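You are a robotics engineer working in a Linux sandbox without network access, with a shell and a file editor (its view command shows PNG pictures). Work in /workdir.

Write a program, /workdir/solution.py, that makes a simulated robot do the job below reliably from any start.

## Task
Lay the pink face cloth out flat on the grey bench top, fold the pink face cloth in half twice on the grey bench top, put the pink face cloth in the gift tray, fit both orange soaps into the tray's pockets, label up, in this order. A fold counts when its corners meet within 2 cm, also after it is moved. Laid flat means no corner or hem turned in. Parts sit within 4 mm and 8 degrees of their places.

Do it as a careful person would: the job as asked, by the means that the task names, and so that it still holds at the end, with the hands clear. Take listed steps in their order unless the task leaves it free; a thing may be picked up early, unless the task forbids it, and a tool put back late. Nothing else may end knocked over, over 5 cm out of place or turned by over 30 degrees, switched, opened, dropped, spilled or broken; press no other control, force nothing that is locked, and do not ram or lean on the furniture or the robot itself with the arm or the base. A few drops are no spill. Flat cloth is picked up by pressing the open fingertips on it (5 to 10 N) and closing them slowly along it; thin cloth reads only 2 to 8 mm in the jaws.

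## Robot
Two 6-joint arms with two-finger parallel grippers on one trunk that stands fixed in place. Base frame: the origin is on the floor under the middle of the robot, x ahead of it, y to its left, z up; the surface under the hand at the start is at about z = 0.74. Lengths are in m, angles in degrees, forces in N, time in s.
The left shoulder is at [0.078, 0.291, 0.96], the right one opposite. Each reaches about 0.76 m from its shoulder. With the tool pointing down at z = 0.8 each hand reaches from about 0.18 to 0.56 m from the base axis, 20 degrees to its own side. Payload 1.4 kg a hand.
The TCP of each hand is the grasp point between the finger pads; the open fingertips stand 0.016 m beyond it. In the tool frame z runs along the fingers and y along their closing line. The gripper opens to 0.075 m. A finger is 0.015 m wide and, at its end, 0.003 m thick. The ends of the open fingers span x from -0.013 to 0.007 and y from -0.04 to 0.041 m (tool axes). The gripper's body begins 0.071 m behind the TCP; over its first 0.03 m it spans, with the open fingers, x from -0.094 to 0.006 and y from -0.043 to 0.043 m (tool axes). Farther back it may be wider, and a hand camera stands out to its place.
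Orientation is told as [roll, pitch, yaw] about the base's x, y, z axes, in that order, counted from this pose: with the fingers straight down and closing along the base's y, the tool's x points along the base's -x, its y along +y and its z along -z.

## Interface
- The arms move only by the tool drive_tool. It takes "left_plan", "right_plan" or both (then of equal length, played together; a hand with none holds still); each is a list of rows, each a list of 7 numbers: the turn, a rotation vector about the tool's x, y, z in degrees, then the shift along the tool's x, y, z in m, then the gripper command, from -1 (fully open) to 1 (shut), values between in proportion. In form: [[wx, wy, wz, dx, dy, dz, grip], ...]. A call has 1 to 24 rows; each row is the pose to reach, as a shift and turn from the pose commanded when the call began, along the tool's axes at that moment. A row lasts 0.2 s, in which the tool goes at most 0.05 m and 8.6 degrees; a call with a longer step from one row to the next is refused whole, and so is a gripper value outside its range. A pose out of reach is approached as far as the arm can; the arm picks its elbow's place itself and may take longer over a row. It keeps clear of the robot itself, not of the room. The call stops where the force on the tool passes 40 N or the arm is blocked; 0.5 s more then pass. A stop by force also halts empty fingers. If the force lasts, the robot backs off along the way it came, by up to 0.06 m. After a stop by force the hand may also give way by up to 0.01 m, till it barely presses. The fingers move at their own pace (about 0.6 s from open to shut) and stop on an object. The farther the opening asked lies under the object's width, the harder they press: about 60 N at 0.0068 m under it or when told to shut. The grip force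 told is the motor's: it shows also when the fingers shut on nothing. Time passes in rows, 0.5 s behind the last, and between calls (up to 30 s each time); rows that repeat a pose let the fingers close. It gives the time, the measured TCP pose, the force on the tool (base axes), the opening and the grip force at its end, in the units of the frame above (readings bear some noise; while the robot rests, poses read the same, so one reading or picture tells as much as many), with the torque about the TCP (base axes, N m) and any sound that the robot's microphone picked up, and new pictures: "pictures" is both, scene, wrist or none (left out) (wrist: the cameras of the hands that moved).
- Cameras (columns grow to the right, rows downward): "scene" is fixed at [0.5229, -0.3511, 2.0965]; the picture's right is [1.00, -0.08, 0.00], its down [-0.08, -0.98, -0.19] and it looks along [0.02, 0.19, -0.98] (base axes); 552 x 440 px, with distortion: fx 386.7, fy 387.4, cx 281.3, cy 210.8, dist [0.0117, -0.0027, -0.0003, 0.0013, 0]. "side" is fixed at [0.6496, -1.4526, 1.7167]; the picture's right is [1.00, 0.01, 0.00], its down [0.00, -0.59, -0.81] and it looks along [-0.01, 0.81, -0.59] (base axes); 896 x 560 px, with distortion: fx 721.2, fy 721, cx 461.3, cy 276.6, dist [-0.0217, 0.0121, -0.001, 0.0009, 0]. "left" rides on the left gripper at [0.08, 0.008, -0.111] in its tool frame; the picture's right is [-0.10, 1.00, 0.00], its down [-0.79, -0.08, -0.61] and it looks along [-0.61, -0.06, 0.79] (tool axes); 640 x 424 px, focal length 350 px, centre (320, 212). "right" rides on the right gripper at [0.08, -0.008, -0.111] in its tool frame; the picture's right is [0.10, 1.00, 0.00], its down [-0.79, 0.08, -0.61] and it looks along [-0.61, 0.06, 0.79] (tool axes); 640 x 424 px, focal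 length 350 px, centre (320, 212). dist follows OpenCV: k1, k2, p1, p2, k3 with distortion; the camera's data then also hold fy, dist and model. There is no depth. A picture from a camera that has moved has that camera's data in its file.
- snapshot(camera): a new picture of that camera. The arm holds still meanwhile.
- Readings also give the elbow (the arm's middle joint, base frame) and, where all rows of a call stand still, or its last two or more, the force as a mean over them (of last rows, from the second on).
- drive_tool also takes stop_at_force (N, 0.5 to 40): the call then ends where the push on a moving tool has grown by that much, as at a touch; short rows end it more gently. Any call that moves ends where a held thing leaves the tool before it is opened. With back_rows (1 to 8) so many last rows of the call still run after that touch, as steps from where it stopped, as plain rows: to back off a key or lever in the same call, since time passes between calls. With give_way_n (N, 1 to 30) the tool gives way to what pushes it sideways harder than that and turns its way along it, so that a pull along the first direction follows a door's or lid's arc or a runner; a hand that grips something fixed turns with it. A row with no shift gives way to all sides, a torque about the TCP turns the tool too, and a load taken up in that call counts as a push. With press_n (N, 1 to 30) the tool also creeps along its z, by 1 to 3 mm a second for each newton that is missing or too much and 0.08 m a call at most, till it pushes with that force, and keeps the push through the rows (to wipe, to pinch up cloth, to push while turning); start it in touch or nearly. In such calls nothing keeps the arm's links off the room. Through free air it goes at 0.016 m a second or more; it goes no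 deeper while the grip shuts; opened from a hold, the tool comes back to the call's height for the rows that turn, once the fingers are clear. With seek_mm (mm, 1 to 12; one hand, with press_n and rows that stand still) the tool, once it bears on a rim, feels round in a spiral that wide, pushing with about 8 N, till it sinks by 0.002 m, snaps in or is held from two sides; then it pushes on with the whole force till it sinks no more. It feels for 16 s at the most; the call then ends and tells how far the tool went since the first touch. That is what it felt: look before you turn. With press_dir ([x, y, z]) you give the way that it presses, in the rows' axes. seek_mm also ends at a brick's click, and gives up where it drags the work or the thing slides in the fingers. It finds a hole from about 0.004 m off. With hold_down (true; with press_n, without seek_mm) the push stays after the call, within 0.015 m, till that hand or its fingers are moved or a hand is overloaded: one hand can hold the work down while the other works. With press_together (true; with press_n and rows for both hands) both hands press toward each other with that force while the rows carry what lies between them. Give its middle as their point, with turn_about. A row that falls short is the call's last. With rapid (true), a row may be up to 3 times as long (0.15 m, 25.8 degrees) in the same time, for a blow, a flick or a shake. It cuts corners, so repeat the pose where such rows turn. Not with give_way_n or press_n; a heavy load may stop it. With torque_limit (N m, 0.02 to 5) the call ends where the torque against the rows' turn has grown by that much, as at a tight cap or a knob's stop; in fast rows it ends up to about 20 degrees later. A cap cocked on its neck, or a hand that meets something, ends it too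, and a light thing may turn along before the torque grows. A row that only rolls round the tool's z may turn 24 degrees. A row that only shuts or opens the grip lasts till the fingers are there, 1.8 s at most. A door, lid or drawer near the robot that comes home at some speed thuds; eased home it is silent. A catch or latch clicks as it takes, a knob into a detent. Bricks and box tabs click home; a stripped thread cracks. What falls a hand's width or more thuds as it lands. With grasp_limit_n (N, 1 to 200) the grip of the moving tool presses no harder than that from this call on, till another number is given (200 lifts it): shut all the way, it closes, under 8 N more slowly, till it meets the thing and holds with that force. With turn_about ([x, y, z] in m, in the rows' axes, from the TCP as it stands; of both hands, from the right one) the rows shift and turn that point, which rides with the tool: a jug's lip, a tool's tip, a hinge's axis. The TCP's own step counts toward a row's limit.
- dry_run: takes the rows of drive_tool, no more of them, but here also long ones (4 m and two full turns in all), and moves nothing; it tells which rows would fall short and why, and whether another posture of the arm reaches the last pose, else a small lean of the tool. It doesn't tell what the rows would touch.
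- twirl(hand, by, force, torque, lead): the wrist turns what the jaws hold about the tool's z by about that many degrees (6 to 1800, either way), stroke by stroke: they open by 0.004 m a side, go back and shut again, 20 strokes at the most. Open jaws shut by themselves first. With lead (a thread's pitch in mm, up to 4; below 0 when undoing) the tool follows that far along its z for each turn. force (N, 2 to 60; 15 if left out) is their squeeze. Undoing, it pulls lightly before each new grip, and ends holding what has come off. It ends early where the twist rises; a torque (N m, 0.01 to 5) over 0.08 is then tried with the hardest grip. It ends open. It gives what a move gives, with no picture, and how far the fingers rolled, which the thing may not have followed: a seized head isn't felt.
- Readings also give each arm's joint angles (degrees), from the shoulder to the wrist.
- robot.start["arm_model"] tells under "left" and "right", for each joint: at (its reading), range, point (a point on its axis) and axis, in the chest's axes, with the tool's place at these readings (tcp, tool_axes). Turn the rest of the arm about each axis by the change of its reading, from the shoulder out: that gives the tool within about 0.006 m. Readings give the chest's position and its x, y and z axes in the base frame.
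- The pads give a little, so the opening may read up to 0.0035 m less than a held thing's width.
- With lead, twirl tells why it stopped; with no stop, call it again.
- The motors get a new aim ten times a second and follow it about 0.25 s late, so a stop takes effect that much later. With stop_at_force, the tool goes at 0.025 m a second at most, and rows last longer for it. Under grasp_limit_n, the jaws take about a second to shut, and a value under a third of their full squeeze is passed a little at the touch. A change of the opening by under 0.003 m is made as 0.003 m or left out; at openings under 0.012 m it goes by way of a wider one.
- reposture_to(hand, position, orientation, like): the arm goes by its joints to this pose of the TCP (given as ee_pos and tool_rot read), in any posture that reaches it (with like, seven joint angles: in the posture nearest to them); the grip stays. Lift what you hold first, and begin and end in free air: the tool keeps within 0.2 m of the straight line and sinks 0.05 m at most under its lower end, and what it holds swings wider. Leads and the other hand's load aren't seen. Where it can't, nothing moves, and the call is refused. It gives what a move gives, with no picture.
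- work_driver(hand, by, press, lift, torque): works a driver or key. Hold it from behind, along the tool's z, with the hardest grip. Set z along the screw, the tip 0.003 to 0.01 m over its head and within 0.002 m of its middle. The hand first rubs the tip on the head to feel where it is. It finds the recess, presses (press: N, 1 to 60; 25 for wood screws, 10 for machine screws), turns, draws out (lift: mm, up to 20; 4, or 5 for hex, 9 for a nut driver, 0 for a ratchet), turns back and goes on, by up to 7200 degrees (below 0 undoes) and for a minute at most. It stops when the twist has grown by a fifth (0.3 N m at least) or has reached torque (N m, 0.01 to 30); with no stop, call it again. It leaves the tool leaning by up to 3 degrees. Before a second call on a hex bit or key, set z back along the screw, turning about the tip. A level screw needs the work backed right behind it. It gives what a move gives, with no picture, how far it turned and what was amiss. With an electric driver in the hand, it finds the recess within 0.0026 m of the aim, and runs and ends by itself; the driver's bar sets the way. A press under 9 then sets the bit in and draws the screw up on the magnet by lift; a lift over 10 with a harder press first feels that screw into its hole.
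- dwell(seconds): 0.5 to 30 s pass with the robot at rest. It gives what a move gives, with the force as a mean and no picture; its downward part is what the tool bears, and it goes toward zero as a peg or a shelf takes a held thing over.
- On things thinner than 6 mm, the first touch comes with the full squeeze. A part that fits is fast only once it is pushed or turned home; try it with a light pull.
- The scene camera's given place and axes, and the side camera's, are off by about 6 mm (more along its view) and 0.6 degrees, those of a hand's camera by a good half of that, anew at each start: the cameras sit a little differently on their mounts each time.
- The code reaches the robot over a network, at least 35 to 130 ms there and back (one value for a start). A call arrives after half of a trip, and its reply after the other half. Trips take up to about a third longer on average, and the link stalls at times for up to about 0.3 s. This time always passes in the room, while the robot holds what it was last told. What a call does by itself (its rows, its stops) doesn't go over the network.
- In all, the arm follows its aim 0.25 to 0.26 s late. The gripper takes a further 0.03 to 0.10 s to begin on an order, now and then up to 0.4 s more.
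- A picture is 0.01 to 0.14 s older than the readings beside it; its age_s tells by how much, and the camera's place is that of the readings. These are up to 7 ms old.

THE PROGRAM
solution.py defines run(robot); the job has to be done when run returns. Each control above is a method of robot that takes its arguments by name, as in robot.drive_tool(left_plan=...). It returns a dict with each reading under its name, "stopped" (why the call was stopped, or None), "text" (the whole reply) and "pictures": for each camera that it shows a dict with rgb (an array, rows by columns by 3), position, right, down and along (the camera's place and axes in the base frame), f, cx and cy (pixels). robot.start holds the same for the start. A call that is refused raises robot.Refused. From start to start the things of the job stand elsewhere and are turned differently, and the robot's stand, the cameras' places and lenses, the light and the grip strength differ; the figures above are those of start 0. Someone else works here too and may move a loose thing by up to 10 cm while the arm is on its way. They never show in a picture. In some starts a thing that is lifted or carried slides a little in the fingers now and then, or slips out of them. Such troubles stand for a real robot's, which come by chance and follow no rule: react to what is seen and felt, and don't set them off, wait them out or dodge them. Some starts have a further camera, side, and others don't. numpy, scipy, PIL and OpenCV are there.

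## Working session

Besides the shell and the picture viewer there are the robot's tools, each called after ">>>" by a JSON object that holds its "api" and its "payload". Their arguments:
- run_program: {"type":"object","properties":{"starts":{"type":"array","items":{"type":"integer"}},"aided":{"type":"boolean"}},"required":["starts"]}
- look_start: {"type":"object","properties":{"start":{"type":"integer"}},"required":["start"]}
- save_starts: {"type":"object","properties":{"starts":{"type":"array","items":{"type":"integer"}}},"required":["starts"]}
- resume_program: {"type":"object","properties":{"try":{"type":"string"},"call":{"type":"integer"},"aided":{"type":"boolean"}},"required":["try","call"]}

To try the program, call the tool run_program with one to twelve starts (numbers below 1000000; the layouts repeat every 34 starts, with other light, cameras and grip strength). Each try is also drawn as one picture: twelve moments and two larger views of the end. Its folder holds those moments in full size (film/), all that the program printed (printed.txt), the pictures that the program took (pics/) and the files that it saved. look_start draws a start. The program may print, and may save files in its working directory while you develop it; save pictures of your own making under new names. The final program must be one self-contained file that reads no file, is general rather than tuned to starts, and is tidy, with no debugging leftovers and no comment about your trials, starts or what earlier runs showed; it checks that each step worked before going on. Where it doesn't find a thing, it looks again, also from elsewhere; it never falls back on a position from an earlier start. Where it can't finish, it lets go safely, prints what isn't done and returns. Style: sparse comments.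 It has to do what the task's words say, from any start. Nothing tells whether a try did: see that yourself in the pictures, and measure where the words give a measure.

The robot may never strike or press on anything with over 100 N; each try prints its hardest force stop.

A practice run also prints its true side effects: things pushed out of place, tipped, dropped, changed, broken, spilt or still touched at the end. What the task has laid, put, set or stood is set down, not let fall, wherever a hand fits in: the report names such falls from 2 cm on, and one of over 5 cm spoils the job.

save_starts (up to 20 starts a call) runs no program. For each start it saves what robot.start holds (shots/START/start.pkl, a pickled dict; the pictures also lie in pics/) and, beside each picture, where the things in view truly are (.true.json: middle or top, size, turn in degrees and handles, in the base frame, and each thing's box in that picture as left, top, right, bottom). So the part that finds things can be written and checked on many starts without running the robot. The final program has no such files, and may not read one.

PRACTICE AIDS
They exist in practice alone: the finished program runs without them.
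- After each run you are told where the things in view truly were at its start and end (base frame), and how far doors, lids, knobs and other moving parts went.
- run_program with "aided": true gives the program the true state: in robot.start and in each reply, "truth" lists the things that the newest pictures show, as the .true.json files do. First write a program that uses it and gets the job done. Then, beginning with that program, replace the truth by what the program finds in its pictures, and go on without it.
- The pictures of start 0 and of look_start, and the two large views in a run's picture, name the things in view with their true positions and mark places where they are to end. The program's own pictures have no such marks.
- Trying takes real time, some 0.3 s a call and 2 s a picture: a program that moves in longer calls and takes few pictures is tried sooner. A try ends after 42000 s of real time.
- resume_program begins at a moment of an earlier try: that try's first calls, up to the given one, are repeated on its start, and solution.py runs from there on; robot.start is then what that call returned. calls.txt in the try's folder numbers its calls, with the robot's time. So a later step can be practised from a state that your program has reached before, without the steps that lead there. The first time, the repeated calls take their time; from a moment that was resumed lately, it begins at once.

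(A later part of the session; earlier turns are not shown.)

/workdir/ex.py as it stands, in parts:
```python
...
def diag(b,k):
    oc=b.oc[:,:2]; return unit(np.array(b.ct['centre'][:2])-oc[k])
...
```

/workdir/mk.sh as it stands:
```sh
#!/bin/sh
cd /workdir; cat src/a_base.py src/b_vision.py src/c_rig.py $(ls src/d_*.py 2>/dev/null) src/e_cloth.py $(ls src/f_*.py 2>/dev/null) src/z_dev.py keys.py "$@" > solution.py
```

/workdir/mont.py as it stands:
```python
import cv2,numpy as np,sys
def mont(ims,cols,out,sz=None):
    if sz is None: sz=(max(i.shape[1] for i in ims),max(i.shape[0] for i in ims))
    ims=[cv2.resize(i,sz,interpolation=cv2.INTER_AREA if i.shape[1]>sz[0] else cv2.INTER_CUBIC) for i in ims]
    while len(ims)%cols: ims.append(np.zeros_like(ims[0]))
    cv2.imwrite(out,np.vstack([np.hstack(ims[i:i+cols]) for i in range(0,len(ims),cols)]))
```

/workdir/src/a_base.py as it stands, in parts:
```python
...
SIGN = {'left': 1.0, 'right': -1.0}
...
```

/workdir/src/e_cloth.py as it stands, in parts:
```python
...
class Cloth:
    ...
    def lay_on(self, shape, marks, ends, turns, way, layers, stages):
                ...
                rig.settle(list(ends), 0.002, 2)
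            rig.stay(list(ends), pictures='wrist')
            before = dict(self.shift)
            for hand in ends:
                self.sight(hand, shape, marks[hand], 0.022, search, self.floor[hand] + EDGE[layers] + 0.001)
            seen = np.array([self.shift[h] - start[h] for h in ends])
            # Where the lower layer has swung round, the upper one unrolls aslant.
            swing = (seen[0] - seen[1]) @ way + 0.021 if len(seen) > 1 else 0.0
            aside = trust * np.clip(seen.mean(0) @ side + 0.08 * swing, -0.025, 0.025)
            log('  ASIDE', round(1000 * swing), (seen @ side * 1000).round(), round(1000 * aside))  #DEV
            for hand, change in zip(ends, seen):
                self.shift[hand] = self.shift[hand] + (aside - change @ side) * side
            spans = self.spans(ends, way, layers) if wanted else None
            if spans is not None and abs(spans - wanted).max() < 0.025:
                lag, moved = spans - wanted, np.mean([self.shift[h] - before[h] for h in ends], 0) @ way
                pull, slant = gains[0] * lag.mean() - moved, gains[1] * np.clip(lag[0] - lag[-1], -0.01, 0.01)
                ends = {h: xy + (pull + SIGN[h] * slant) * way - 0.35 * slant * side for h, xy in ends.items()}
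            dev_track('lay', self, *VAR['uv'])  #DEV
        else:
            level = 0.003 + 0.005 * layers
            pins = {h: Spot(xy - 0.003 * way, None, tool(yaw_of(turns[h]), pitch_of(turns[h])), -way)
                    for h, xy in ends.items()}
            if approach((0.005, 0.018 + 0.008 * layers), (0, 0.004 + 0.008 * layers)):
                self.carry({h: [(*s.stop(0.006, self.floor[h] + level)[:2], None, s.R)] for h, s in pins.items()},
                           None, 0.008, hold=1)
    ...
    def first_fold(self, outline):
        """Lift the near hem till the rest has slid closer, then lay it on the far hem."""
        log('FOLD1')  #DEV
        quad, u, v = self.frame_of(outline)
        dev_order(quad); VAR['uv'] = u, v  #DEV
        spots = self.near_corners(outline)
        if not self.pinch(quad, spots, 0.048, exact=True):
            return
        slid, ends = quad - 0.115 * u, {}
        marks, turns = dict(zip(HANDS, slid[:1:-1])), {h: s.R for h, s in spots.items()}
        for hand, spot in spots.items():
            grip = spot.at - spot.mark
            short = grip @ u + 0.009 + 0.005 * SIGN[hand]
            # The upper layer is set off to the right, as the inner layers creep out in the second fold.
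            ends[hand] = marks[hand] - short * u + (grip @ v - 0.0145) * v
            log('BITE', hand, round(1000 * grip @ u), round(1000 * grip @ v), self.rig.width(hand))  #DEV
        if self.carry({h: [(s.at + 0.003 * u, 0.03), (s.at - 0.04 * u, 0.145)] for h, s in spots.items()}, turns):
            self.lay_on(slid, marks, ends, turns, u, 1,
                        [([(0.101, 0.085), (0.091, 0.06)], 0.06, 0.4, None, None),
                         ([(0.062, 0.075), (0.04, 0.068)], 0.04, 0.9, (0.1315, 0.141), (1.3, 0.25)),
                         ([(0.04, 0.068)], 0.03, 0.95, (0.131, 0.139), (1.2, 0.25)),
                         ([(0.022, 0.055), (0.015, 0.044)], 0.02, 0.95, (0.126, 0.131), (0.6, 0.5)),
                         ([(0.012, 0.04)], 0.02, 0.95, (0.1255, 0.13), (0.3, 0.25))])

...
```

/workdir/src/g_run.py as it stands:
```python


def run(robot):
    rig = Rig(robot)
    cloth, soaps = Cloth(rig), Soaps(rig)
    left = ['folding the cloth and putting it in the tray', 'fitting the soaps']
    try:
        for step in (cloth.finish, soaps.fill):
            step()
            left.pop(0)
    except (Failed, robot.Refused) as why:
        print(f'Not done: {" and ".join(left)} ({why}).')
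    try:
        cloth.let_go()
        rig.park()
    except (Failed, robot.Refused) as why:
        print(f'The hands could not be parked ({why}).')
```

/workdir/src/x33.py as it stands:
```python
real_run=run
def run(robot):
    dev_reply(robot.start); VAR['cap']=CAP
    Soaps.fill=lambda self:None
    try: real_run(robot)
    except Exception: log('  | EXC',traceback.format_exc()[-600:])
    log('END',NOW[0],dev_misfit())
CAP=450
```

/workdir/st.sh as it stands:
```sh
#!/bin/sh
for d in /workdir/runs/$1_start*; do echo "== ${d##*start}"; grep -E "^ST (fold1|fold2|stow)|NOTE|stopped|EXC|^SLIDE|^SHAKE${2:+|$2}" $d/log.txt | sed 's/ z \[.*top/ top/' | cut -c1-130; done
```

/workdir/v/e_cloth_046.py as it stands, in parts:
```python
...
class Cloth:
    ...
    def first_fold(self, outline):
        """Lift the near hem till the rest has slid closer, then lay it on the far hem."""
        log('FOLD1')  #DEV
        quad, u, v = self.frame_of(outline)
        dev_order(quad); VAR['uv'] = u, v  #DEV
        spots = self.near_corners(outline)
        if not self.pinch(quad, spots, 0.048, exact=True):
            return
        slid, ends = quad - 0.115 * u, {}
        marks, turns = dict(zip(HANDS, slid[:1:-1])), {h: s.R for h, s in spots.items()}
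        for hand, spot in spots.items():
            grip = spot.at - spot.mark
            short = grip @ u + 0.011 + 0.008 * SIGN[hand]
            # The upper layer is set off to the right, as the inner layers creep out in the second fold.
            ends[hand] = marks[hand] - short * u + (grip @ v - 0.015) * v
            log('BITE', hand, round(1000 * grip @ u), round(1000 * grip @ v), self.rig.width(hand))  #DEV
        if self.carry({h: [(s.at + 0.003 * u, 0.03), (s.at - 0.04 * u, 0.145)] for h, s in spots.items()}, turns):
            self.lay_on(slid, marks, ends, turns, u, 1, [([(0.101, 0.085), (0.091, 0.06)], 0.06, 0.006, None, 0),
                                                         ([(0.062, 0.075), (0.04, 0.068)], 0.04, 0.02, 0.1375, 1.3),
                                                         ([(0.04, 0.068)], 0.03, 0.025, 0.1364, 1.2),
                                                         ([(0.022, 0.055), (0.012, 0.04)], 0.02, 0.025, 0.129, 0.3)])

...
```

```bash
cd /workdir; grep -n "swing" v/e_cloth_050.py | grep -v swing_of; cat > /tmp/o.py <<'E'
import sys,numpy as np
sys.argv=['x','048','050','051','053']
exec(open('/workdir/r28.py').read().split("if __name__")[0])
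for tag in ('048','050','051','053'):
    S=[c for c in R if c['name'].startswith(tag)]
    if not S: continue
    o=np.array([c['f1'][[1,3]].mean() for c in S]); sw=np.array([c['aside'][-1][0] for c in S]); a=np.array([np.mean(c['aside'][-1][1:3]) for c in S]); ds=np.array([c['ds'][0] for c in S]); dl=np.array([c['ds'][-1] for c in S])
    gy=np.array([c['bite'][0][1]+c['bite'][1][1] for c in S]); oh=np.array([c['oheld'][-1] for c in S])
    print(tag,len(S),'o',o.std().round(1),'corr sw,a,ds0,dslast,gy,oheld',[np.corrcoef(o,x)[0,1].round(2) for x in (sw,a,ds,dl,gy,oh)],'slopes',[np.polyfit(x,o,1)[0].round(2) for x in (sw,a,ds,dl,gy,oh)], 'sd(o-oh)',(o-oh).std().round(1),'sd oh',oh.std().round(1))
E
python3 /tmp/o.py; sed -n 34,42p runs/053_start131/log.txt | cut -c1-190; grep -n "stopped" -A3 runs/051_start131/log.txt | cut -c1-190 | head
```

```text
330:                        end = to + rz(math.radians(swing))[:2, :2] @ (other.xy - corner.xy)
512:            swing = (seen[0] - seen[1]) @ way + 0.021 if len(seen) > 1 else 0.0
513:            aside = trust * np.clip(seen.mean(0) @ side + 0.1 * swing, -0.025, 0.025)
514:            log('  ASIDE', round(1000 * swing), (seen @ side * 1000).round(), round(1000 * aside))  #DEV
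050 12 o 2.9 corr sw,a,ds0,dslast,gy,oheld [np.float64(-0.56), np.float64(0.55), np.float64(0.71), np.float64(0.74), np.float64(0.6), np.float64(0.48)] slopes [np.float64(-0.18), np.float64(0.21), np.float64(0.41), np.float64(0.23), np.float64(0.29), np.float64(0.26)] sd(o-oh) 4.8 sd oh 5.4
051 12 o 3.5 corr sw,a,ds0,dslast,gy,oheld [np.float64(-0.6), np.float64(0.43), np.float64(0.7), np.float64(0.64), np.float64(0.5), np.float64(0.33)] slopes [np.float64(-0.25), np.float64(0.36), np.float64(0.73), np.float64(0.44), np.float64(0.29), np.float64(0.17)] sd(o-oh) 6.4 sd oh 6.6
053 12 o 4.6 corr sw,a,ds0,dslast,gy,oheld [np.float64(-0.26), np.float64(-0.01), np.float64(-0.61), np.float64(-0.43), np.float64(-0.28), np.float64(0.55)] slopes [np.float64(-0.13), np.float64(-0.01), np.float64(-0.59), np.float64(-0.81), np.float64(-0.36), np.float64(0.77)] sd(o-oh) 3.9 sd oh 3.3
  | ['stopped in row 3 (left hand): the force on the tool passed its limit at 40 N (the readings are from after the stop); the commanded pose is now the measured one']
  touch   t=78 l p=[0.309 0.275 0.757] e=[0. 0. 0.] rot=[ 11. -14. -89.] F=[1. 0. 7.] w=0.0481 ff=0.2
  touch   t=78 r p=[0.321 0.055 0.767] e=[0. 0. 0.] rot=[-11. -19.  97.] F=[2. 1. 6.] w=0.0476 ff=0.0
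  level left -1.8 -5.2
  level right 3.1 5.7
  touch   t=81 l p=[0.317 0.275 0.756] e=[-0.2  0.7  3.5] rot=[ -2. -14. -86.] F=[-2. -1. 12.] w=0.0478 ff=0.1
  touch   t=81 r p=[0.334 0.057 0.765] e=[ 2.  -1.1  2.4] rot=[  2. -20.  92.] F=[1. 1. 8.] w=0.0476 ff=0.0
  sight left [ 5. -3.] [4. 9.] 0.95
  gauge l in=-5.1 side=4.0 level=2.8
34:  | ['stopped in row 3 (left hand): the force on the tool passed its limit at 40 N (the readings are from after the stop); the commanded pose is now the measured one']
35-  touch   t=80 l p=[0.308 0.275 0.757] e=[0. 0. 0.] rot=[ 12. -14. -89.] F=[1. 1. 6.] w=0.0476 ff=0.1
36-  touch   t=80 r p=[0.321 0.054 0.767] e=[0. 0. 0.] rot=[-10. -19.  97.] F=[3. 2. 7.] w=0.0481 ff=0.0
37-  level left -2.4 -5.6
```

```bash
cd /workdir; cat > /tmp/o.py <<'E'
import sys,numpy as np
sys.argv=['x','050','051','053']
exec(open('/workdir/r28.py').read().split("if __name__")[0])
o=np.array([c['f1'][[1,3]].mean() for c in R]); sw=np.array([c['aside'][-1][0] for c in R]); ds=np.array([c['ds'][0]+9.5 for c in R])
sl=np.array([ (np.clip(c['ds']-np.array([-9.5,-8,-5,-4.5]),-10,10)*np.array([.25,.25,.5,.25])).sum() if c['name'].startswith('053') else 0 for c in R])
I=np.array([[c['name'].startswith(t) for t in ('050','051','053')] for c in R],float)
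gy=np.array([c['bite'][0][1]+c['bite'][1][1] for c in R])
for name,cols in (('sw sl',[sw,sl]),('sw ds sl',[sw,ds,sl]),('ds sl',[ds,sl]),('sw ds sl gy',[sw,ds,sl,gy])):
    X=np.c_[I,np.array(cols).T]; b=np.linalg.lstsq(X,o,rcond=None)[0]; r=o-X@b
    print(name,np.round(b,2).tolist(),np.sqrt(np.diag(np.linalg.inv(X.T@X))*r.var()).round(2).tolist(),r.std().round(2))
print(sw.mean(),sw.std(),ds.mean(),ds.std())
E
python3 /tmp/o.py
```

```text
sw sl [-10.73, -8.96, -14.54, -0.22, -0.92] [0.77, 0.75, 0.76, 0.05, 0.19] 2.58
sw ds sl [-11.64, -9.86, -14.31, -0.2, 0.27, -1.15] [0.79, 0.76, 0.7, 0.05, 0.1, 0.19] 2.36
ds sl [-12.75, -10.31, -13.64, 0.37, -1.11] [0.92, 0.93, 0.85, 0.12, 0.24] 2.91
sw ds sl gy [-11.41, -9.8, -14.39, -0.18, 0.22, -1.15, 0.11] [0.79, 0.75, 0.69, 0.05, 0.11, 0.19, 0.09] 2.31
0.5277777777777778 9.361523235240652 1.9972222222222205 4.69470660017518
```

```bash
cd /workdir; python3 - <<'E'
s=open('src/e_cloth.py').read()
s=s.replace("(pull + SIGN[h] * slant) * way - 0.35 * slant * side","(pull + SIGN[h] * slant) * way")
s=s.replace("(grip @ v - 0.0145) * v","(grip @ v - 0.015) * v")
s=s.replace("seen.mean(0) @ side + 0.08 * swing","seen.mean(0) @ side + 0.28 * swing")
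open('src/e_cloth.py','w').write(s)
E
./mk.sh src/g_run.py src/x33.py; W=0.0104 SEQ="[0,1,2,3,4,4,6]" python3 fake.py 4 | tail -3; grep EXC -A12 log.txt; grep -c . log.txt
```

```text
4 238.19999999999987
213
```

>>> {"api": "run_program", "payload": {"starts": [108,110,113,122,129,131,137,138,140,205,206,214], "aided": true}}

```text
start 108: the program ran to its end; ended at 477 s after 312 calls; force stops 0; side effects: none; picture: runs/054_start108/film.png
truly, at the start (base frame, m): pink face cloth middle [0.563, 0.284, 0.758], its own corners [[0.553, 0.309, 0.742], [0.437, 0.252, 0.745], [0.486, 0.219, 0.762], [0.647, 0.232, 0.743]], 38% lying open; grey bench top top [0.545, -0.18, 0.74], turned -90.0 degrees; gift tray top [0.489, -0.25, 0.745], turned -167.0 degrees; wooden gift tray middle [0.459, -0.257, 0.756], turned -167.0 degrees; lemongrass guest soap middle [0.235, -0.226, 0.754], turned -102.0 degrees; lemongrass guest soap middle [0.219, -0.302, 0.754], turned -102.0 degrees; white soap tray middle [0.227, -0.264, 0.744], turned -102.0 degrees
truly, at the end (base frame, m): pink face cloth middle [0.409, 0.24, 0.75], its own corners [[0.361, 0.167, 0.749], [0.333, 0.151, 0.748], [0.436, 0.12, 0.749], [0.561, 0.276, 0.747]], 45% lying open; grey bench top top [0.545, -0.18, 0.74], turned -90.0 degrees; gift tray top [0.489, -0.25, 0.745], turned -167.0 degrees; wooden gift tray middle [0.459, -0.257, 0.756], turned -167.0 degrees; lemongrass guest soap middle [0.235, -0.226, 0.754], turned -102.0 degrees; lemongrass guest soap middle [0.219, -0.302, 0.754], turned -102.0 degrees; white soap tray middle [0.227, -0.264, 0.744], turned -102.0 degrees

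start 110: the program ran to its end; ended at 205 s after 155 calls; force stops 0; side effects: none; picture: runs/054_start110/film.png
truly, at the start (base frame, m): pink face cloth middle [0.598, 0.228, 0.756], its own corners [[0.598, 0.267, 0.743], [0.469, 0.212, 0.75], [0.531, 0.127, 0.745], [0.693, 0.175, 0.744]], 43% lying open; grey bench top top [0.545, -0.18, 0.74], turned -90.0 degrees; gift tray top [0.481, -0.342, 0.745], turned 159.0 degrees; wooden gift tray middle [0.452, -0.33, 0.756], turned 159.0 degrees; lemongrass guest soap middle [0.235, -0.284, 0.754], turned -98.0 degrees; lemongrass guest soap middle [0.224, -0.362, 0.754], turned -98.0 degrees; white soap tray middle [0.23, -0.323, 0.744], turned -98.0 degrees
truly, at the end (base frame, m): pink face cloth middle [0.486, -0.344, 0.762], its own corners [[0.507, -0.422, 0.78], [0.486, -0.427, 0.776], [0.489, -0.425, 0.762], [0.494, -0.416, 0.748]], 25% lying open; grey bench top top [0.545, -0.18, 0.74], turned -90.0 degrees; gift tray top [0.481, -0.342, 0.745], turned 159.0 degrees; wooden gift tray middle [0.452, -0.33, 0.756], turned 159.0 degrees; lemongrass guest soap middle [0.235, -0.284, 0.754], turned -98.0 degrees; lemongrass guest soap middle [0.224, -0.362, 0.754], turned -98.0 degrees; white soap tray middle [0.23, -0.323, 0.744], turned -98.0 degrees

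start 113: the program ran to its end; ended at 192 s after 162 calls; force stops 0; side effects: none; picture: runs/054_start113/film.png
truly, at the start (base frame, m): pink face cloth middle [0.587, 0.236, 0.757], its own corners [[0.582, 0.262, 0.743], [0.458, 0.246, 0.749], [0.508, 0.158, 0.747], [0.655, 0.157, 0.743]], 40% lying open; grey bench top top [0.595, -0.18, 0.74], turned -90.0 degrees; gift tray top [0.488, -0.293, 0.745], turned -78.0 degrees; wooden gift tray middle [0.495, -0.323, 0.756], turned -78.0 degrees; lemongrass guest soap middle [0.3, -0.281, 0.754], turned -99.0 degrees; lemongrass guest soap middle [0.289, -0.358, 0.754], turned -99.0 degrees; white soap tray middle [0.295, -0.319, 0.744], turned -99.0 degrees
truly, at the end (base frame, m): pink face cloth middle [0.493, -0.31, 0.764], its own corners [[0.446, -0.372, 0.786], [0.44, -0.366, 0.777], [0.445, -0.355, 0.766], [0.457, -0.361, 0.767]], 23% lying open; grey bench top top [0.595, -0.18, 0.74], turned -90.0 degrees; gift tray top [0.488, -0.293, 0.745], turned -78.0 degrees; wooden gift tray middle [0.495, -0.323, 0.756], turned -78.0 degrees; lemongrass guest soap middle [0.3, -0.281, 0.754], turned -99.0 degrees; lemongrass guest soap middle [0.289, -0.358, 0.754], turned -99.0 degrees; white soap tray middle [0.295, -0.319, 0.744], turned -99.0 degrees

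start 122: the program ran to its end; ended at 466 s after 314 calls; force stops 0; side effects: none; picture: runs/054_start122/film.png
truly, at the start (base frame, m): pink face cloth middle [0.581, 0.247, 0.755], its own corners [[0.58, 0.279, 0.742], [0.459, 0.284, 0.748], [0.482, 0.154, 0.743], [0.641, 0.157, 0.743]], 47% lying open; grey bench top top [0.595, -0.18, 0.74], turned -90.0 degrees; gift tray top [0.473, -0.265, 0.745], turned -90.0 degrees; wooden gift tray middle [0.473, -0.296, 0.756], turned -90.0 degrees; lemongrass guest soap middle [0.282, -0.262, 0.754], turned -102.0 degrees; lemongrass guest soap middle [0.266, -0.338, 0.754], turned -102.0 degrees; white soap tray middle [0.274, -0.3, 0.744], turned -102.0 degrees
truly, at the end (base frame, m): pink face cloth middle [0.462, 0.139, 0.751], its own corners [[0.568, 0.078, 0.743], [0.495, 0.179, 0.744], [0.278, 0.172, 0.748], [0.528, 0.237, 0.743]], 44% lying open; grey bench top top [0.595, -0.18, 0.74], turned -90.0 degrees; gift tray top [0.473, -0.265, 0.745], turned -90.0 degrees; wooden gift tray middle [0.473, -0.296, 0.756], turned -90.0 degrees; lemongrass guest soap middle [0.282, -0.262, 0.754], turned -102.0 degrees; lemongrass guest soap middle [0.266, -0.338, 0.754], turned -102.0 degrees; white soap tray middle [0.274, -0.3, 0.744], turned -102.0 degrees

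start 129: the program ran to its end; ended at 197 s after 155 calls; force stops 0; side effects: none; picture: runs/054_start129/film.png
truly, at the start (base frame, m): pink face cloth middle [0.587, 0.232, 0.757], its own corners [[0.579, 0.258, 0.743], [0.461, 0.209, 0.75], [0.521, 0.136, 0.751], [0.679, 0.176, 0.743]], 41% lying open; grey bench top top [0.545, -0.18, 0.74], turned -90.0 degrees; gift tray top [0.47, -0.243, 0.745], turned -113.0 degrees; wooden gift tray middle [0.458, -0.272, 0.756], turned -113.0 degrees; lemongrass guest soap middle [0.232, -0.26, 0.754], turned -83.0 degrees; lemongrass guest soap middle [0.241, -0.337, 0.754], turned -83.0 degrees; white soap tray middle [0.236, -0.299, 0.744], turned -83.0 degrees
truly, at the end (base frame, m): pink face cloth middle [0.478, -0.243, 0.759], its own corners [[0.497, -0.317, 0.769], [0.488, -0.328, 0.762], [0.494, -0.335, 0.751], [0.501, -0.329, 0.748]], 27% lying open; grey bench top top [0.545, -0.18, 0.74], turned -90.0 degrees; gift tray top [0.47, -0.243, 0.745], turned -113.0 degrees; wooden gift tray middle [0.458, -0.272, 0.756], turned -113.0 degrees; lemongrass guest soap middle [0.232, -0.26, 0.754], turned -83.0 degrees; lemongrass guest soap middle [0.241, -0.337, 0.754], turned -83.0 degrees; white soap tray middle [0.236, -0.299, 0.744], turned -83.0 degrees

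start 131: the program ran to its end; ended at 213 s after 156 calls; force stops 0; side effects: none; picture: runs/054_start131/film.png
truly, at the start (base frame, m): pink face cloth middle [0.549, 0.19, 0.758], its own corners [[0.549, 0.216, 0.742], [0.422, 0.211, 0.745], [0.452, 0.161, 0.76], [0.607, 0.104, 0.743]], 39% lying open; grey bench top top [0.545, -0.23, 0.74], turned -90.0 degrees; gift tray top [0.42, -0.467, 0.745], turned 90.0 degrees; wooden gift tray middle [0.42, -0.436, 0.756], turned 90.0 degrees; lemongrass guest soap middle [0.249, -0.308, 0.754], turned -114.0 degrees; lemongrass guest soap middle [0.217, -0.379, 0.754], turned -114.0 degrees; white soap tray middle [0.233, -0.344, 0.744], turned -114.0 degrees
truly, at the end (base frame, m): pink face cloth middle [0.433, -0.471, 0.761], its own corners [[0.462, -0.543, 0.769], [0.455, -0.546, 0.761], [0.458, -0.55, 0.748], [0.472, -0.546, 0.749]], 25% lying open; grey bench top top [0.545, -0.23, 0.74], turned -90.0 degrees; gift tray top [0.42, -0.467, 0.745], turned 90.0 degrees; wooden gift tray middle [0.42, -0.436, 0.756], turned 90.0 degrees; lemongrass guest soap middle [0.249, -0.308, 0.754], turned -114.0 degrees; lemongrass guest soap middle [0.217, -0.379, 0.754], turned -114.0 degrees; white soap tray middle [0.233, -0.344, 0.744], turned -114.0 degrees

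start 137: the program ran to its end; ended at 482 s after 324 calls; force stops 0; side effects: none; picture: runs/054_start137/film.png
truly, at the start (base frame, m): pink face cloth middle [0.524, 0.221, 0.757], its own corners [[0.512, 0.242, 0.743], [0.402, 0.179, 0.75], [0.48, 0.116, 0.748], [0.617, 0.178, 0.743]], 40% lying open; grey bench top top [0.545, -0.18, 0.74], turned -90.0 degrees; gift tray top [0.403, -0.285, 0.745], turned -84.0 degrees; wooden gift tray middle [0.406, -0.315, 0.756], turned -84.0 degrees; lemongrass guest soap middle [0.24, -0.281, 0.754], turned -90.0 degrees; lemongrass guest soap middle [0.24, -0.359, 0.754], turned -90.0 degrees; white soap tray middle [0.24, -0.32, 0.744], turned -90.0 degrees
truly, at the end (base frame, m): pink face cloth middle [0.385, 0.094, 0.752], its own corners [[0.448, 0.035, 0.743], [0.451, 0.027, 0.748], [0.446, 0.027, 0.76], [0.444, 0.036, 0.765]], 26% lying open; grey bench top top [0.545, -0.18, 0.74], turned -90.0 degrees; gift tray top [0.403, -0.285, 0.745], turned -84.0 degrees; wooden gift tray middle [0.406, -0.315, 0.756], turned -84.0 degrees; lemongrass guest soap middle [0.24, -0.281, 0.754], turned -90.0 degrees; lemongrass guest soap middle [0.24, -0.359, 0.754], turned -90.0 degrees; white soap tray middle [0.24, -0.32, 0.744], turned -90.0 degrees

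start 138: the program ran to its end; ended at 208 s after 161 calls; force stops 0; side effects: none; picture: runs/054_start138/film.png
truly, at the start (base frame, m): pink face cloth middle [0.692, 0.328, 0.758], its own corners [[0.685, 0.354, 0.743], [0.561, 0.329, 0.745], [0.607, 0.318, 0.764], [0.762, 0.249, 0.743]], 36% lying open; grey bench top top [0.595, -0.13, 0.74], turned -90.0 degrees; gift tray top [0.57, -0.204, 0.745], turned 169.0 degrees; wooden gift tray middle [0.54, -0.198, 0.756], turned 169.0 degrees; lemongrass guest soap middle [0.282, -0.236, 0.754], turned -97.0 degrees; lemongrass guest soap middle [0.273, -0.313, 0.754], turned -97.0 degrees; white soap tray middle [0.277, -0.274, 0.744], turned -97.0 degrees
truly, at the end (base frame, m): pink face cloth middle [0.571, -0.199, 0.762], its own corners [[0.591, -0.276, 0.782], [0.588, -0.286, 0.768], [0.593, -0.277, 0.755], [0.596, -0.266, 0.748]], 25% lying open; grey bench top top [0.595, -0.13, 0.74], turned -90.0 degrees; gift tray top [0.57, -0.204, 0.745], turned 169.0 degrees; wooden gift tray middle [0.54, -0.198, 0.756], turned 169.0 degrees; lemongrass guest soap middle [0.282, -0.236, 0.754], turned -97.0 degrees; lemongrass guest soap middle [0.273, -0.313, 0.754], turned -97.0 degrees; white soap tray middle [0.277, -0.274, 0.744], turned -97.0 degrees

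start 140: the program ran to its end; ended at 201 s after 156 calls; force stops 0; side effects: none; picture: runs/054_start140/film.png
truly, at the start (base frame, m): pink face cloth middle [0.625, 0.208, 0.755], its own corners [[0.624, 0.242, 0.742], [0.502, 0.247, 0.746], [0.527, 0.112, 0.743], [0.686, 0.118, 0.743]], 48% lying open; grey bench top top [0.545, -0.18, 0.74], turned -90.0 degrees; gift tray top [0.438, -0.208, 0.745], turned -79.0 degrees; wooden gift tray middle [0.444, -0.238, 0.756], turned -79.0 degrees; lemongrass guest soap middle [0.237, -0.267, 0.754], turned -87.0 degrees; lemongrass guest soap middle [0.241, -0.345, 0.754], turned -87.0 degrees; white soap tray middle [0.239, -0.306, 0.744], turned -87.0 degrees
truly, at the end (base frame, m): pink face cloth middle [0.434, -0.193, 0.763], its own corners [[0.491, -0.244, 0.771], [0.485, -0.257, 0.765], [0.492, -0.252, 0.752], [0.489, -0.251, 0.748]], 24% lying open; grey bench top top [0.545, -0.18, 0.74], turned -90.0 degrees; gift tray top [0.438, -0.208, 0.745], turned -79.0 degrees; wooden gift tray middle [0.444, -0.238, 0.756], turned -79.0 degrees; lemongrass guest soap middle [0.237, -0.267, 0.754], turned -87.0 degrees; lemongrass guest soap middle [0.241, -0.345, 0.754], turned -87.0 degrees; white soap tray middle [0.239, -0.306, 0.744], turned -87.0 degrees

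start 205: the program ran to its end; ended at 222 s after 172 calls; force stops 0; side effects: none; picture: runs/054_start205/film.png
truly, at the start (base frame, m): pink face cloth middle [0.524, 0.221, 0.757], its own corners [[0.512, 0.242, 0.743], [0.402, 0.179, 0.75], [0.48, 0.116, 0.748], [0.617, 0.178, 0.743]], 40% lying open; grey bench top top [0.545, -0.18, 0.74], turned -90.0 degrees; gift tray top [0.403, -0.285, 0.745], turned -84.0 degrees; wooden gift tray middle [0.406, -0.315, 0.756], turned -84.0 degrees; lemongrass guest soap middle [0.24, -0.281, 0.754], turned -90.0 degrees; lemongrass guest soap middle [0.24, -0.359, 0.754], turned -90.0 degrees; white soap tray middle [0.24, -0.32, 0.744], turned -90.0 degrees
truly, at the end (base frame, m): pink face cloth middle [0.413, -0.268, 0.762], its own corners [[0.46, -0.324, 0.772], [0.462, -0.338, 0.762], [0.471, -0.335, 0.753], [0.461, -0.333, 0.748]], 25% lying open; grey bench top top [0.545, -0.18, 0.74], turned -90.0 degrees; gift tray top [0.403, -0.285, 0.745], turned -84.0 degrees; wooden gift tray middle [0.406, -0.315, 0.756], turned -84.0 degrees; lemongrass guest soap middle [0.24, -0.281, 0.754], turned -90.0 degrees; lemongrass guest soap middle [0.24, -0.359, 0.754], turned -90.0 degrees; white soap tray middle [0.24, -0.32, 0.744], turned -90.0 degrees

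start 206: the program ran to its end; ended at 259 s after 189 calls; force stops 0; side effects: none; picture: runs/054_start206/film.png
truly, at the start (base frame, m): pink face cloth middle [0.692, 0.328, 0.758], its own corners [[0.685, 0.354, 0.743], [0.561, 0.329, 0.745], [0.607, 0.318, 0.764], [0.762, 0.249, 0.743]], 36% lying open; grey bench top top [0.595, -0.13, 0.74], turned -90.0 degrees; gift tray top [0.57, -0.204, 0.745], turned 169.0 degrees; wooden gift tray middle [0.54, -0.198, 0.756], turned 169.0 degrees; lemongrass guest soap middle [0.282, -0.236, 0.754], turned -97.0 degrees; lemongrass guest soap middle [0.273, -0.313, 0.754], turned -97.0 degrees; white soap tray middle [0.277, -0.274, 0.744], turned -97.0 degrees
truly, at the end (base frame, m): pink face cloth middle [0.637, -0.263, 0.761], its own corners [[0.669, -0.333, 0.748], [0.656, -0.343, 0.748], [0.66, -0.347, 0.77], [0.642, -0.343, 0.78]], 26% lying open; grey bench top top [0.595, -0.13, 0.74], turned -90.0 degrees; gift tray top [0.631, -0.26, 0.745], turned 171.0 degrees; wooden gift tray middle [0.6, -0.255, 0.756], turned 171.0 degrees; lemongrass guest soap middle [0.282, -0.236, 0.754], turned -97.0 degrees; lemongrass guest soap middle [0.273, -0.313, 0.754], turned -97.0 degrees; white soap tray middle [0.277, -0.274, 0.744], turned -97.0 degrees

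start 214: the program ran to its end; ended at 223 s after 176 calls; force stops 0; side effects: none; picture: runs/054_start214/film.png
truly, at the start (base frame, m): pink face cloth middle [0.613, 0.449, 0.758], its own corners [[0.604, 0.473, 0.743], [0.485, 0.457, 0.745], [0.521, 0.416, 0.761], [0.678, 0.367, 0.743]], 39% lying open; grey bench top top [0.595, -0.03, 0.74], turned -90.0 degrees; gift tray top [0.557, -0.184, 0.745], turned -140.0 degrees; wooden gift tray middle [0.534, -0.204, 0.756], turned -140.0 degrees; lemongrass guest soap middle [0.284, -0.128, 0.754], turned -98.0 degrees; lemongrass guest soap middle [0.274, -0.206, 0.754], turned -98.0 degrees; white soap tray middle [0.279, -0.167, 0.744], turned -98.0 degrees
truly, at the end (base frame, m): pink face cloth middle [0.576, -0.19, 0.762], its own corners [[0.544, -0.26, 0.778], [0.545, -0.264, 0.769], [0.544, -0.257, 0.749], [0.559, -0.252, 0.748]], 24% lying open; grey bench top top [0.595, -0.03, 0.74], turned -90.0 degrees; gift tray top [0.557, -0.184, 0.745], turned -140.0 degrees; wooden gift tray middle [0.534, -0.204, 0.756], turned -140.0 degrees; lemongrass guest soap middle [0.284, -0.128, 0.754], turned -98.0 degrees; lemongrass guest soap middle [0.274, -0.206, 0.754], turned -98.0 degrees; white soap tray middle [0.279, -0.167, 0.744], turned -98.0 degrees
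```

```bash
cd /workdir; ./st.sh 054 'BED' | cut -c1-120 | head -110
```

```text
== 108
NOTE level right 13.0 13.0
NOTE level right -8.1 4.5
ST fold1 B-A[-9, -15] C-D[0, -14] top 24 t=143
ST fold2 B[-15, 8] C[-13, 12] D[-4, 13] max=18 top 44 t=184
ST stow B[-12, 0] C[-17, 3] D[-13, -3] max=17 top 56 t=227
BED along -55.0 90.0 across -78.0 53.0 area 0.23 overhang -0.007 tray [ 0.452 -0.242]
SHAKE right [ 0.442 -0.186] True
  | ['stopped in row 3 (left hand): the held thing left the tool; the commanded pose is now the measured one']
  | EXC ion.py", line 1974, in run
== 110
ST fold1 B-A[-7, -10] C-D[2, -16] top 22 t=121
ST fold2 B[-10, 7] C[-7, 5] D[6, -1] max=18 top 43 t=160
ST stow B[-10, 2] C[-13, 4] D[-1, -14] max=22 top 50 t=204
BED along -79.0 77.0 across -80.0 75.0 area 0.252 overhang -0.018 tray [ 0.432 -0.334]
== 113
NOTE again
ST fold1 B-A[-16, -15] C-D[-2, -14] top 23 t=111
ST fold2 B[-13, 14] C[-10, 3] D[-3, 4] max=19 top 44 t=149
ST stow B[-10, 9] C[-18, -1] D[-13, -8] max=18 top 59 t=192
BED along -77.0 70.0 across -88.0 52.0 area 0.239 overhang -0.009 tray [ 0.492 -0.325]
== 122
ST fold1 B-A[-3, -4] C-D[0, -11] top 22 t=126
ST fold2 B[-5, 3] C[-6, 9] D[12, 12] max=19 top 43 t=166
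ST stow B[-19, 0] C[-21, 4] D[-4, -4] max=21 top 58 t=210
BED along -75.0 72.0 across -74.0 57.0 area 0.228 overhang -0.025 tray [ 0.467 -0.287]
SHAKE right [ 0.429 -0.219] True
  | ['stopped in row 6 (right hand): the held thing left the tool; the commanded pose is now the measured one']
SHAKE left [0.418 0.336] False
  | EXC ion.py", line 1974, in run
== 129
ST fold1 B-A[-1, -14] C-D[2, -14] top 24 t=121
ST fold2 B[-10, 1] C[-10, 10] D[2, 14] max=18 top 44 t=158
ST stow B[-8, 4] C[-4, 12] D[10, 8] max=18 top 45 t=197
BED along -76.0 80.0 across -81.0 74.0 area 0.265 overhang -0.017 tray [ 0.446 -0.251]
== 131
ST fold1 B-A[-15, -14] C-D[-4, -18] top 25 t=128
ST fold2 B[-14, 13] C[-12, 19] D[-5, 19] max=22 top 43 t=167
ST stow B[-4, 14] C[0, 17] D[3, 10] max=17 top 49 t=213
BED along -77.0 86.0 across -87.0 72.0 area 0.27 overhang -0.01 tray [ 0.416 -0.446]
== 137
  | ['stopped in row 2 (left hand): the held thing left the tool; the commanded pose is now the measured one']
  | ['stopped in row 3 (left hand): the held thing left the tool; the commanded pose is now the measured one']
SHAKE left [0.306 0.278] False
ST fold1 B-A[3, -7] C-D[4, -14] top 22 t=443
ST fold2 B[-8, -3] C[-8, 2] D[1, 4] max=11 top 38 t=482
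  | EXC Traceback (most recent call last):
== 138
ST fold1 B-A[-1, -11] C-D[6, -16] top 21 t=126
ST fold2 B[-9, -2] C[-10, -1] D[2, 3] max=13 top 45 t=164
ST stow B[-11, 1] C[-21, 3] D[-11, 3] max=22 top 49 t=208
BED along -71.0 89.0 across -72.0 87.0 area 0.257 overhang -0.007 tray [ 0.54  -0.188]
== 140
ST fold1 B-A[-7, -8] C-D[5, -14] top 23 t=120
ST fold2 B[-8, 5] C[-9, 11] D[5, 9] max=14 top 45 t=158
ST stow B[-2, -3] C[-5, 5] D[7, -3] max=14 top 51 t=201
BED along -65.0 84.0 across -67.0 71.0 area 0.242 overhang -0.013 tray [ 0.433 -0.22 ]
== 205
ST fold1 B-A[3, -7] C-D[11, -14] top 23 t=144
ST fold2 B[-6, -4] C[-9, 3] D[8, 14] max=24 top 46 t=181
ST stow B[-3, -10] C[-5, -1] D[9, 0] max=16 top 46 t=222
BED along -56.0 96.0 across -81.0 74.0 area 0.266 overhang 0.0 tray [ 0.403 -0.327]
== 206
NOTE again
ST fold1 B-A[-5, -18] C-D[23, -25] top 23 t=163
ST fold2 B[-19, 6] C[-12, -3] D[-15, 15] max=21 top 39 t=206
NOTE again
ST stow B[-12, 11] C[-15, 6] D[-15, 25] max=29 top 46 t=259
BED along -95.0 72.0 across -88.0 77.0 area 0.273 overhang -0.001 tray [ 0.585 -0.249]
== 214
ST fold1 B-A[-4, -17] C-D[9, -20] top 24 t=141
ST fold2 B[-15, 5] C[-10, 3] D[-3, 7] max=16 top 46 t=179
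ST stow B[-15, 5] C[-18, -1] D[-17, 3] max=18 top 53 t=223
BED along -60.0 81.0 across -86.0 54.0 area 0.234 overhang -0.009 tray [ 0.551 -0.202]
```

```bash
cd /workdir; cat mm.py; ls runs/054_start113/pics | tail -12; ls runs/054_start113/film; grep -A28 "^STOW" runs/054_start113/log.txt | cut -c1-170
```

```text
import cv2,sys
from mont import mont
ims=[]
for a in sys.argv[2:]:
    run,*ns=a.split(',')
    for n in ns:
        import glob
        f=glob.glob(f'runs/{run}/pics/{n}*.png')[0]; im=cv2.imread(f)
        if 'scene' in f:
            import numpy as np
            h=cv2.cvtColor(im,cv2.COLOR_BGR2LAB)[...,1].astype(int); h=cv2.blur(h.astype(np.float32),(15,15)); y,x=np.unravel_index(h.argmax(),h.shape)
            im=cv2.resize(cv2.getRectSubPix(im,(150,100),(float(x),float(y))),(640,424),interpolation=cv2.INTER_CUBIC)
        elif 'side' not in f: im=im[::-1,::-1].copy()
        cv2.putText(im,run[4:]+' '+n,(3,24),0,0.8,(0,0,255),2); ims.append(im)
mont(ims,int(sys.argv[1]),'v/m0.png',(400,265))
162_right.json
162_right.png
165_right.json
165_right.png
171_scene.json
171_scene.png
176_right.json
176_right.png
182_right.json
182_right.png
186_scene.json
186_scene.png
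00_0s.png
01_18s.png
02_32s.png
03_53s.png
04_69s.png
05_86s.png
06_97s.png
07_111s.png
08_133s.png
09_157s.png
10_178s.png
11_192s.png
STOW
  plans [(9, 2, 90), (12, 10, 180), (63, 2, 270)]
  tray [-0.08  -6.423 -9.127] {'rough': 1.42, 'tray': [0.98]}
  sight right [-3. -1.] [2. 7.] 0.96
  sight right [ 2. -1.] [-1.  6.] 0.96
  touch   t=163 r p=[0.431 0.021 0.766] e=[-3.  -2.5 -2.7] rot=[15. -2. -7.] F=[8. 6. 4.] w=0.072 ff=0.0
  level right -4.0 -1.5
  touch   t=166 r p=[0.434 0.025 0.762] e=[ 0.6 -0.5  3.4] rot=[ 6. -2. -7.] F=[2. 1. 7.] w=0.072 ff=0.1
  sight right [-12.   3.] [1. 5.] 0.92
  gauge r in=-2.0 side=-0.8 level=11.2
  LEVEL r layers=4 bench=1.0 step=9.0 trim=-0.0
  pinch   t=170 r p=[0.437 0.045 0.756] e=[-0.2 -6.5  3.8] rot=[39.  0. -9.] F=[-6. -6. 13.] w=0.0088 ff=52.7
ST held B[-2, 11] C[-8, 2] D[-19, 1] max=20 z [15, 17, 24, 43] A [99, -452] top 55 t=171
  carry   t=174 r p=[0.446 0.078 0.902] e=[ 4.7 -3.8  1.3] rot=[40. -2. -9.] F=[-1. -1. -4.] w=0.0083 ff=53.0
  carry   t=178 r p=[ 0.528 -0.319  0.913] e=[ 3.1 -1.6  1.8] rot=[ 40.  -3. -76.] F=[-8.  3. -1.] w=0.0081 ff=52.0
  tray now [ 0.068  1.632 -3.06 ] {'rough': 0.95, 'tray': (0.95, 0.5859396551906877)}
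  carry   t=181 r p=[ 0.477 -0.327  0.803] e=[-1.9  0.6 -1.7] rot=[ 40.  -2. -77.] F=[0. 1. 3.] w=0.0081 ff=51.9
  carry   t=183 r p=[ 0.477 -0.332  0.79 ] e=[ 8.7 -2.   6. ] rot=[ 33.  -3. -77.] F=[-0. -1.  3.] w=0.0081 ff=51.2
ST down B[-2, 12] C[-7, 2] D[-15, -2] max=18 z [44, 46, 53, 74] A [391, -451] top 76 t=184
  carry   t=186 r p=[ 0.449 -0.339  0.787] e=[ 5.7 -2.   5.1] rot=[  8.  -2. -77.] F=[-7.  1.  2.] w=0.0655 ff=0.7
  carry   t=188 r p=[ 0.448 -0.338  0.832] e=[ 4.9 -1.7  3.8] rot=[  8.  -3. -77.] F=[-1. -0. -4.] w=0.0655 ff=0.0
LOOK t=192/717 area=0.24 angles=[95, 99, 100, 120, 94] open=0.23 top=0.799 oc=[[0.446, -0.372, 0.786], [0.44, -0.366, 0.777], [0.445, -0.355, 0.766], [0.457, -0.361, 0.76
ST stow B[-10, 9] C[-18, -1] D[-13, -8] max=18 z [27, 26, 37, 46] A [360, -458] top 59 t=192
BED along -77.0 70.0 across -88.0 52.0 area 0.239 overhang -0.009 tray [ 0.492 -0.325]
END 191.7  tray [0.495, -0.323] -78.0
```

```bash
cd /workdir; python3 - <<'E'
import glob,os
a=[]
for s in (113,122,214,108):
    d=f'runs/054_start{s}'
    import re
    ps=sorted(glob.glob(d+'/pics/*.png')); names=[os.path.basename(p)[:-4] for p in ps]
    # first scene picture after stow: find pattern right,right,scene after scene
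    print(s,[n for n in names if int(n[:3])>140][:26])
E
ls runs/054_start113/pics/*side* 2>/dev/null | head -3
```

```text
113 ['147_scene', '149_right', '151_right', '157_right', '162_right', '165_right', '171_scene', '176_right', '182_right', '186_scene']
122 ['142_scene', '144_right', '146_right', '151_right', '156_right', '159_right', '164_scene', '169_right', '174_right', '179_scene', '181_right', '186_right', '202_scene', '204_left', '207_left', '219_scene', '221_left', '225_left', '237_scene', '239_left', '242_left', '254_scene', '256_left', '259_left', '271_scene', '274_right']
214 ['145_left', '148_left', '152_left', '165_scene', '167_right', '169_right', '175_right', '180_right', '183_right', '188_scene', '193_right', '198_right', '203_scene']
108 ['144_left', '147_left', '153_left', '166_scene', '168_right', '170_right', '174_right', '180_right', '183_right', '188_scene', '193_right', '198_right', '203_scene', '205_right', '208_right', '223_scene', '225_left', '228_left', '240_scene', '242_left', '247_left', '260_scene', '262_left', '267_left', '279_scene', '281_left']
runs/054_start113/pics/000_side.json
runs/054_start113/pics/000_side.png
```

View /workdir/runs/054_start113/film/11_192s.png

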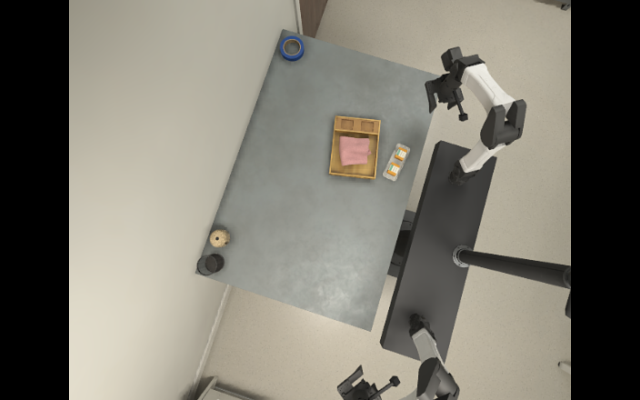

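```bash
cd /workdir; python3 mm.py 4 054_start113,165,176,182,186 054_start122,159,169,174,179 054_start214,183,193,198,203 054_start108,183,193,198,203
```

```text
(no output)
```

View /workdir/v/m0.png

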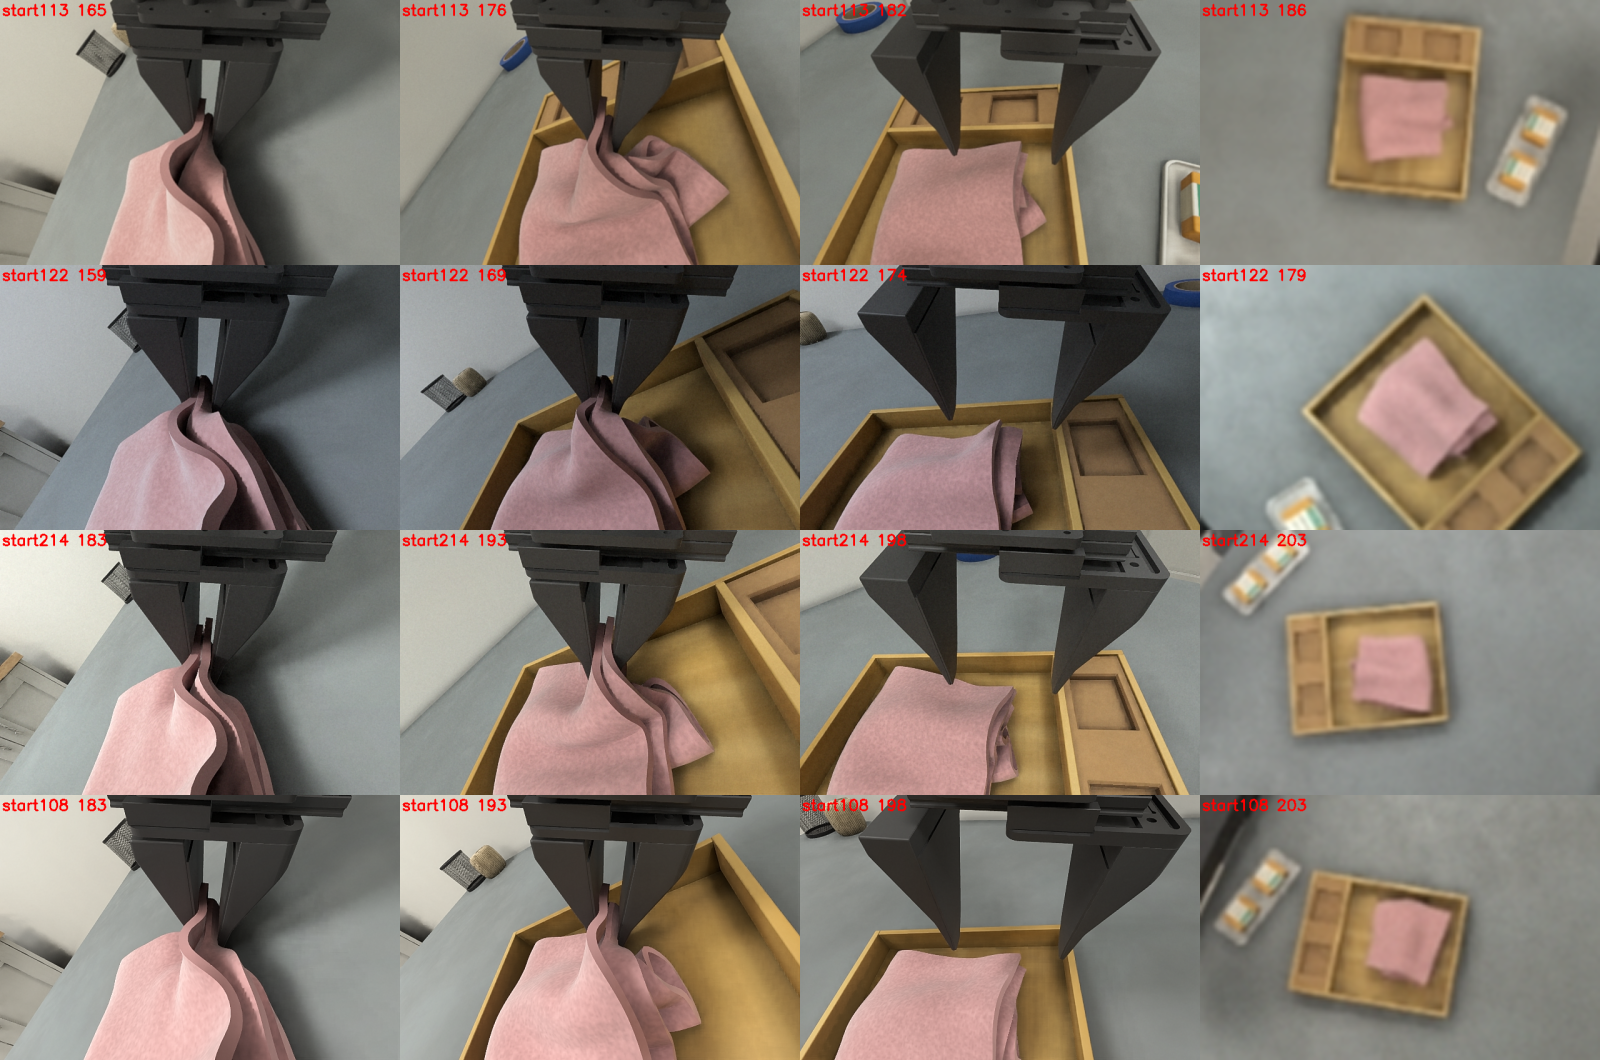

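```bash
cd /workdir; for d in runs/053_start*; do echo -n "${d##*start}: "; grep -E "^VARIANT|^BED|^ST stow" $d/log.txt | sed -E "s/VARIANT \{'n': '([a-z]+)'.*/\1/; s/BED.*area //; s/ST stow.*top ([0-9]+).*/\1/" | tr '\n' ' '; echo; done; for r in 048 049 050; do grep -h "^BED" runs/${r}_start*/log.txt 2>/dev/null | sed -E 's/.*area ([0-9.]+).*/\1/' | tr '\n' ' '; echo; done; python3 mm.py 4 054_start113,171 054_start122,164 054_start214,188 054_start108,188; ls runs/054_start*/pics/*side.png | head -20
```

```text
108: pin 37 0.28 firm 37 0.278 corner 38 0.275 big 39 0.287 pin 42 0.305 firm 38 0.296 
110: big 45 0.267 pin 42 0.276 firm 48 0.261 corner 49 0.261 big 38 0.277 pin 45 0.26 
113: firm 41 0.267 corner 39 0.261 big 39 0.26 pin 39 0.272 firm 39 0.28 corner 39 0.279 
122: big 39 0.258 pin 45 0.249 firm 41 0.259 corner 44 0.253 big 42 0.262 pin 41 0.262 
129: big 39 0.284 pin 37 0.272 firm 36 0.293 corner 33 0.299 big 35 0.304 pin 38 0.318 
131: big 41 0.286 pin 34 0.292 firm 38 0.292 corner 42 0.288 big 34 0.307 pin 37 0.307 
137: pin 39 0.257 firm 38 0.259 corner 40 0.261 big 39 0.262 pin 39 0.265 firm 37 0.27 
138: pin 37 0.275 firm 37 0.261 corner 43 0.264 big 38 0.275 pin 38 0.272 firm 40 0.286 
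140: big 41 0.261 pin 40 0.264 firm 39 0.269 corner 36 0.273 big 42 0.284 pin 41 0.293 
205: pin 35 0.26 firm 36 0.275 corner 34 0.271 big 37 0.276 
206: pin 38 0.257 firm 38 0.251 corner 40 0.257 big 40 0.26 pin 39 0.27 firm 38 0.268 
214: corner 40 0.269 big 39 0.273 pin 39 0.273 firm 33 0.273 corner 34 0.275 big 33 0.28 


0.259 0.238 0.288 0.247 0.266 0.251 0.253 0.26 0.258 0.224 0.266 0.26 
runs/054_start108/pics/000_side.png
runs/054_start110/pics/000_side.png
runs/054_start113/pics/000_side.png
runs/054_start122/pics/000_side.png
runs/054_start129/pics/000_side.png
runs/054_start131/pics/000_side.png
runs/054_start137/pics/000_side.png
runs/054_start138/pics/000_side.png
runs/054_start140/pics/000_side.png
runs/054_start205/pics/000_side.png
runs/054_start206/pics/000_side.png
runs/054_start214/pics/000_side.png
```

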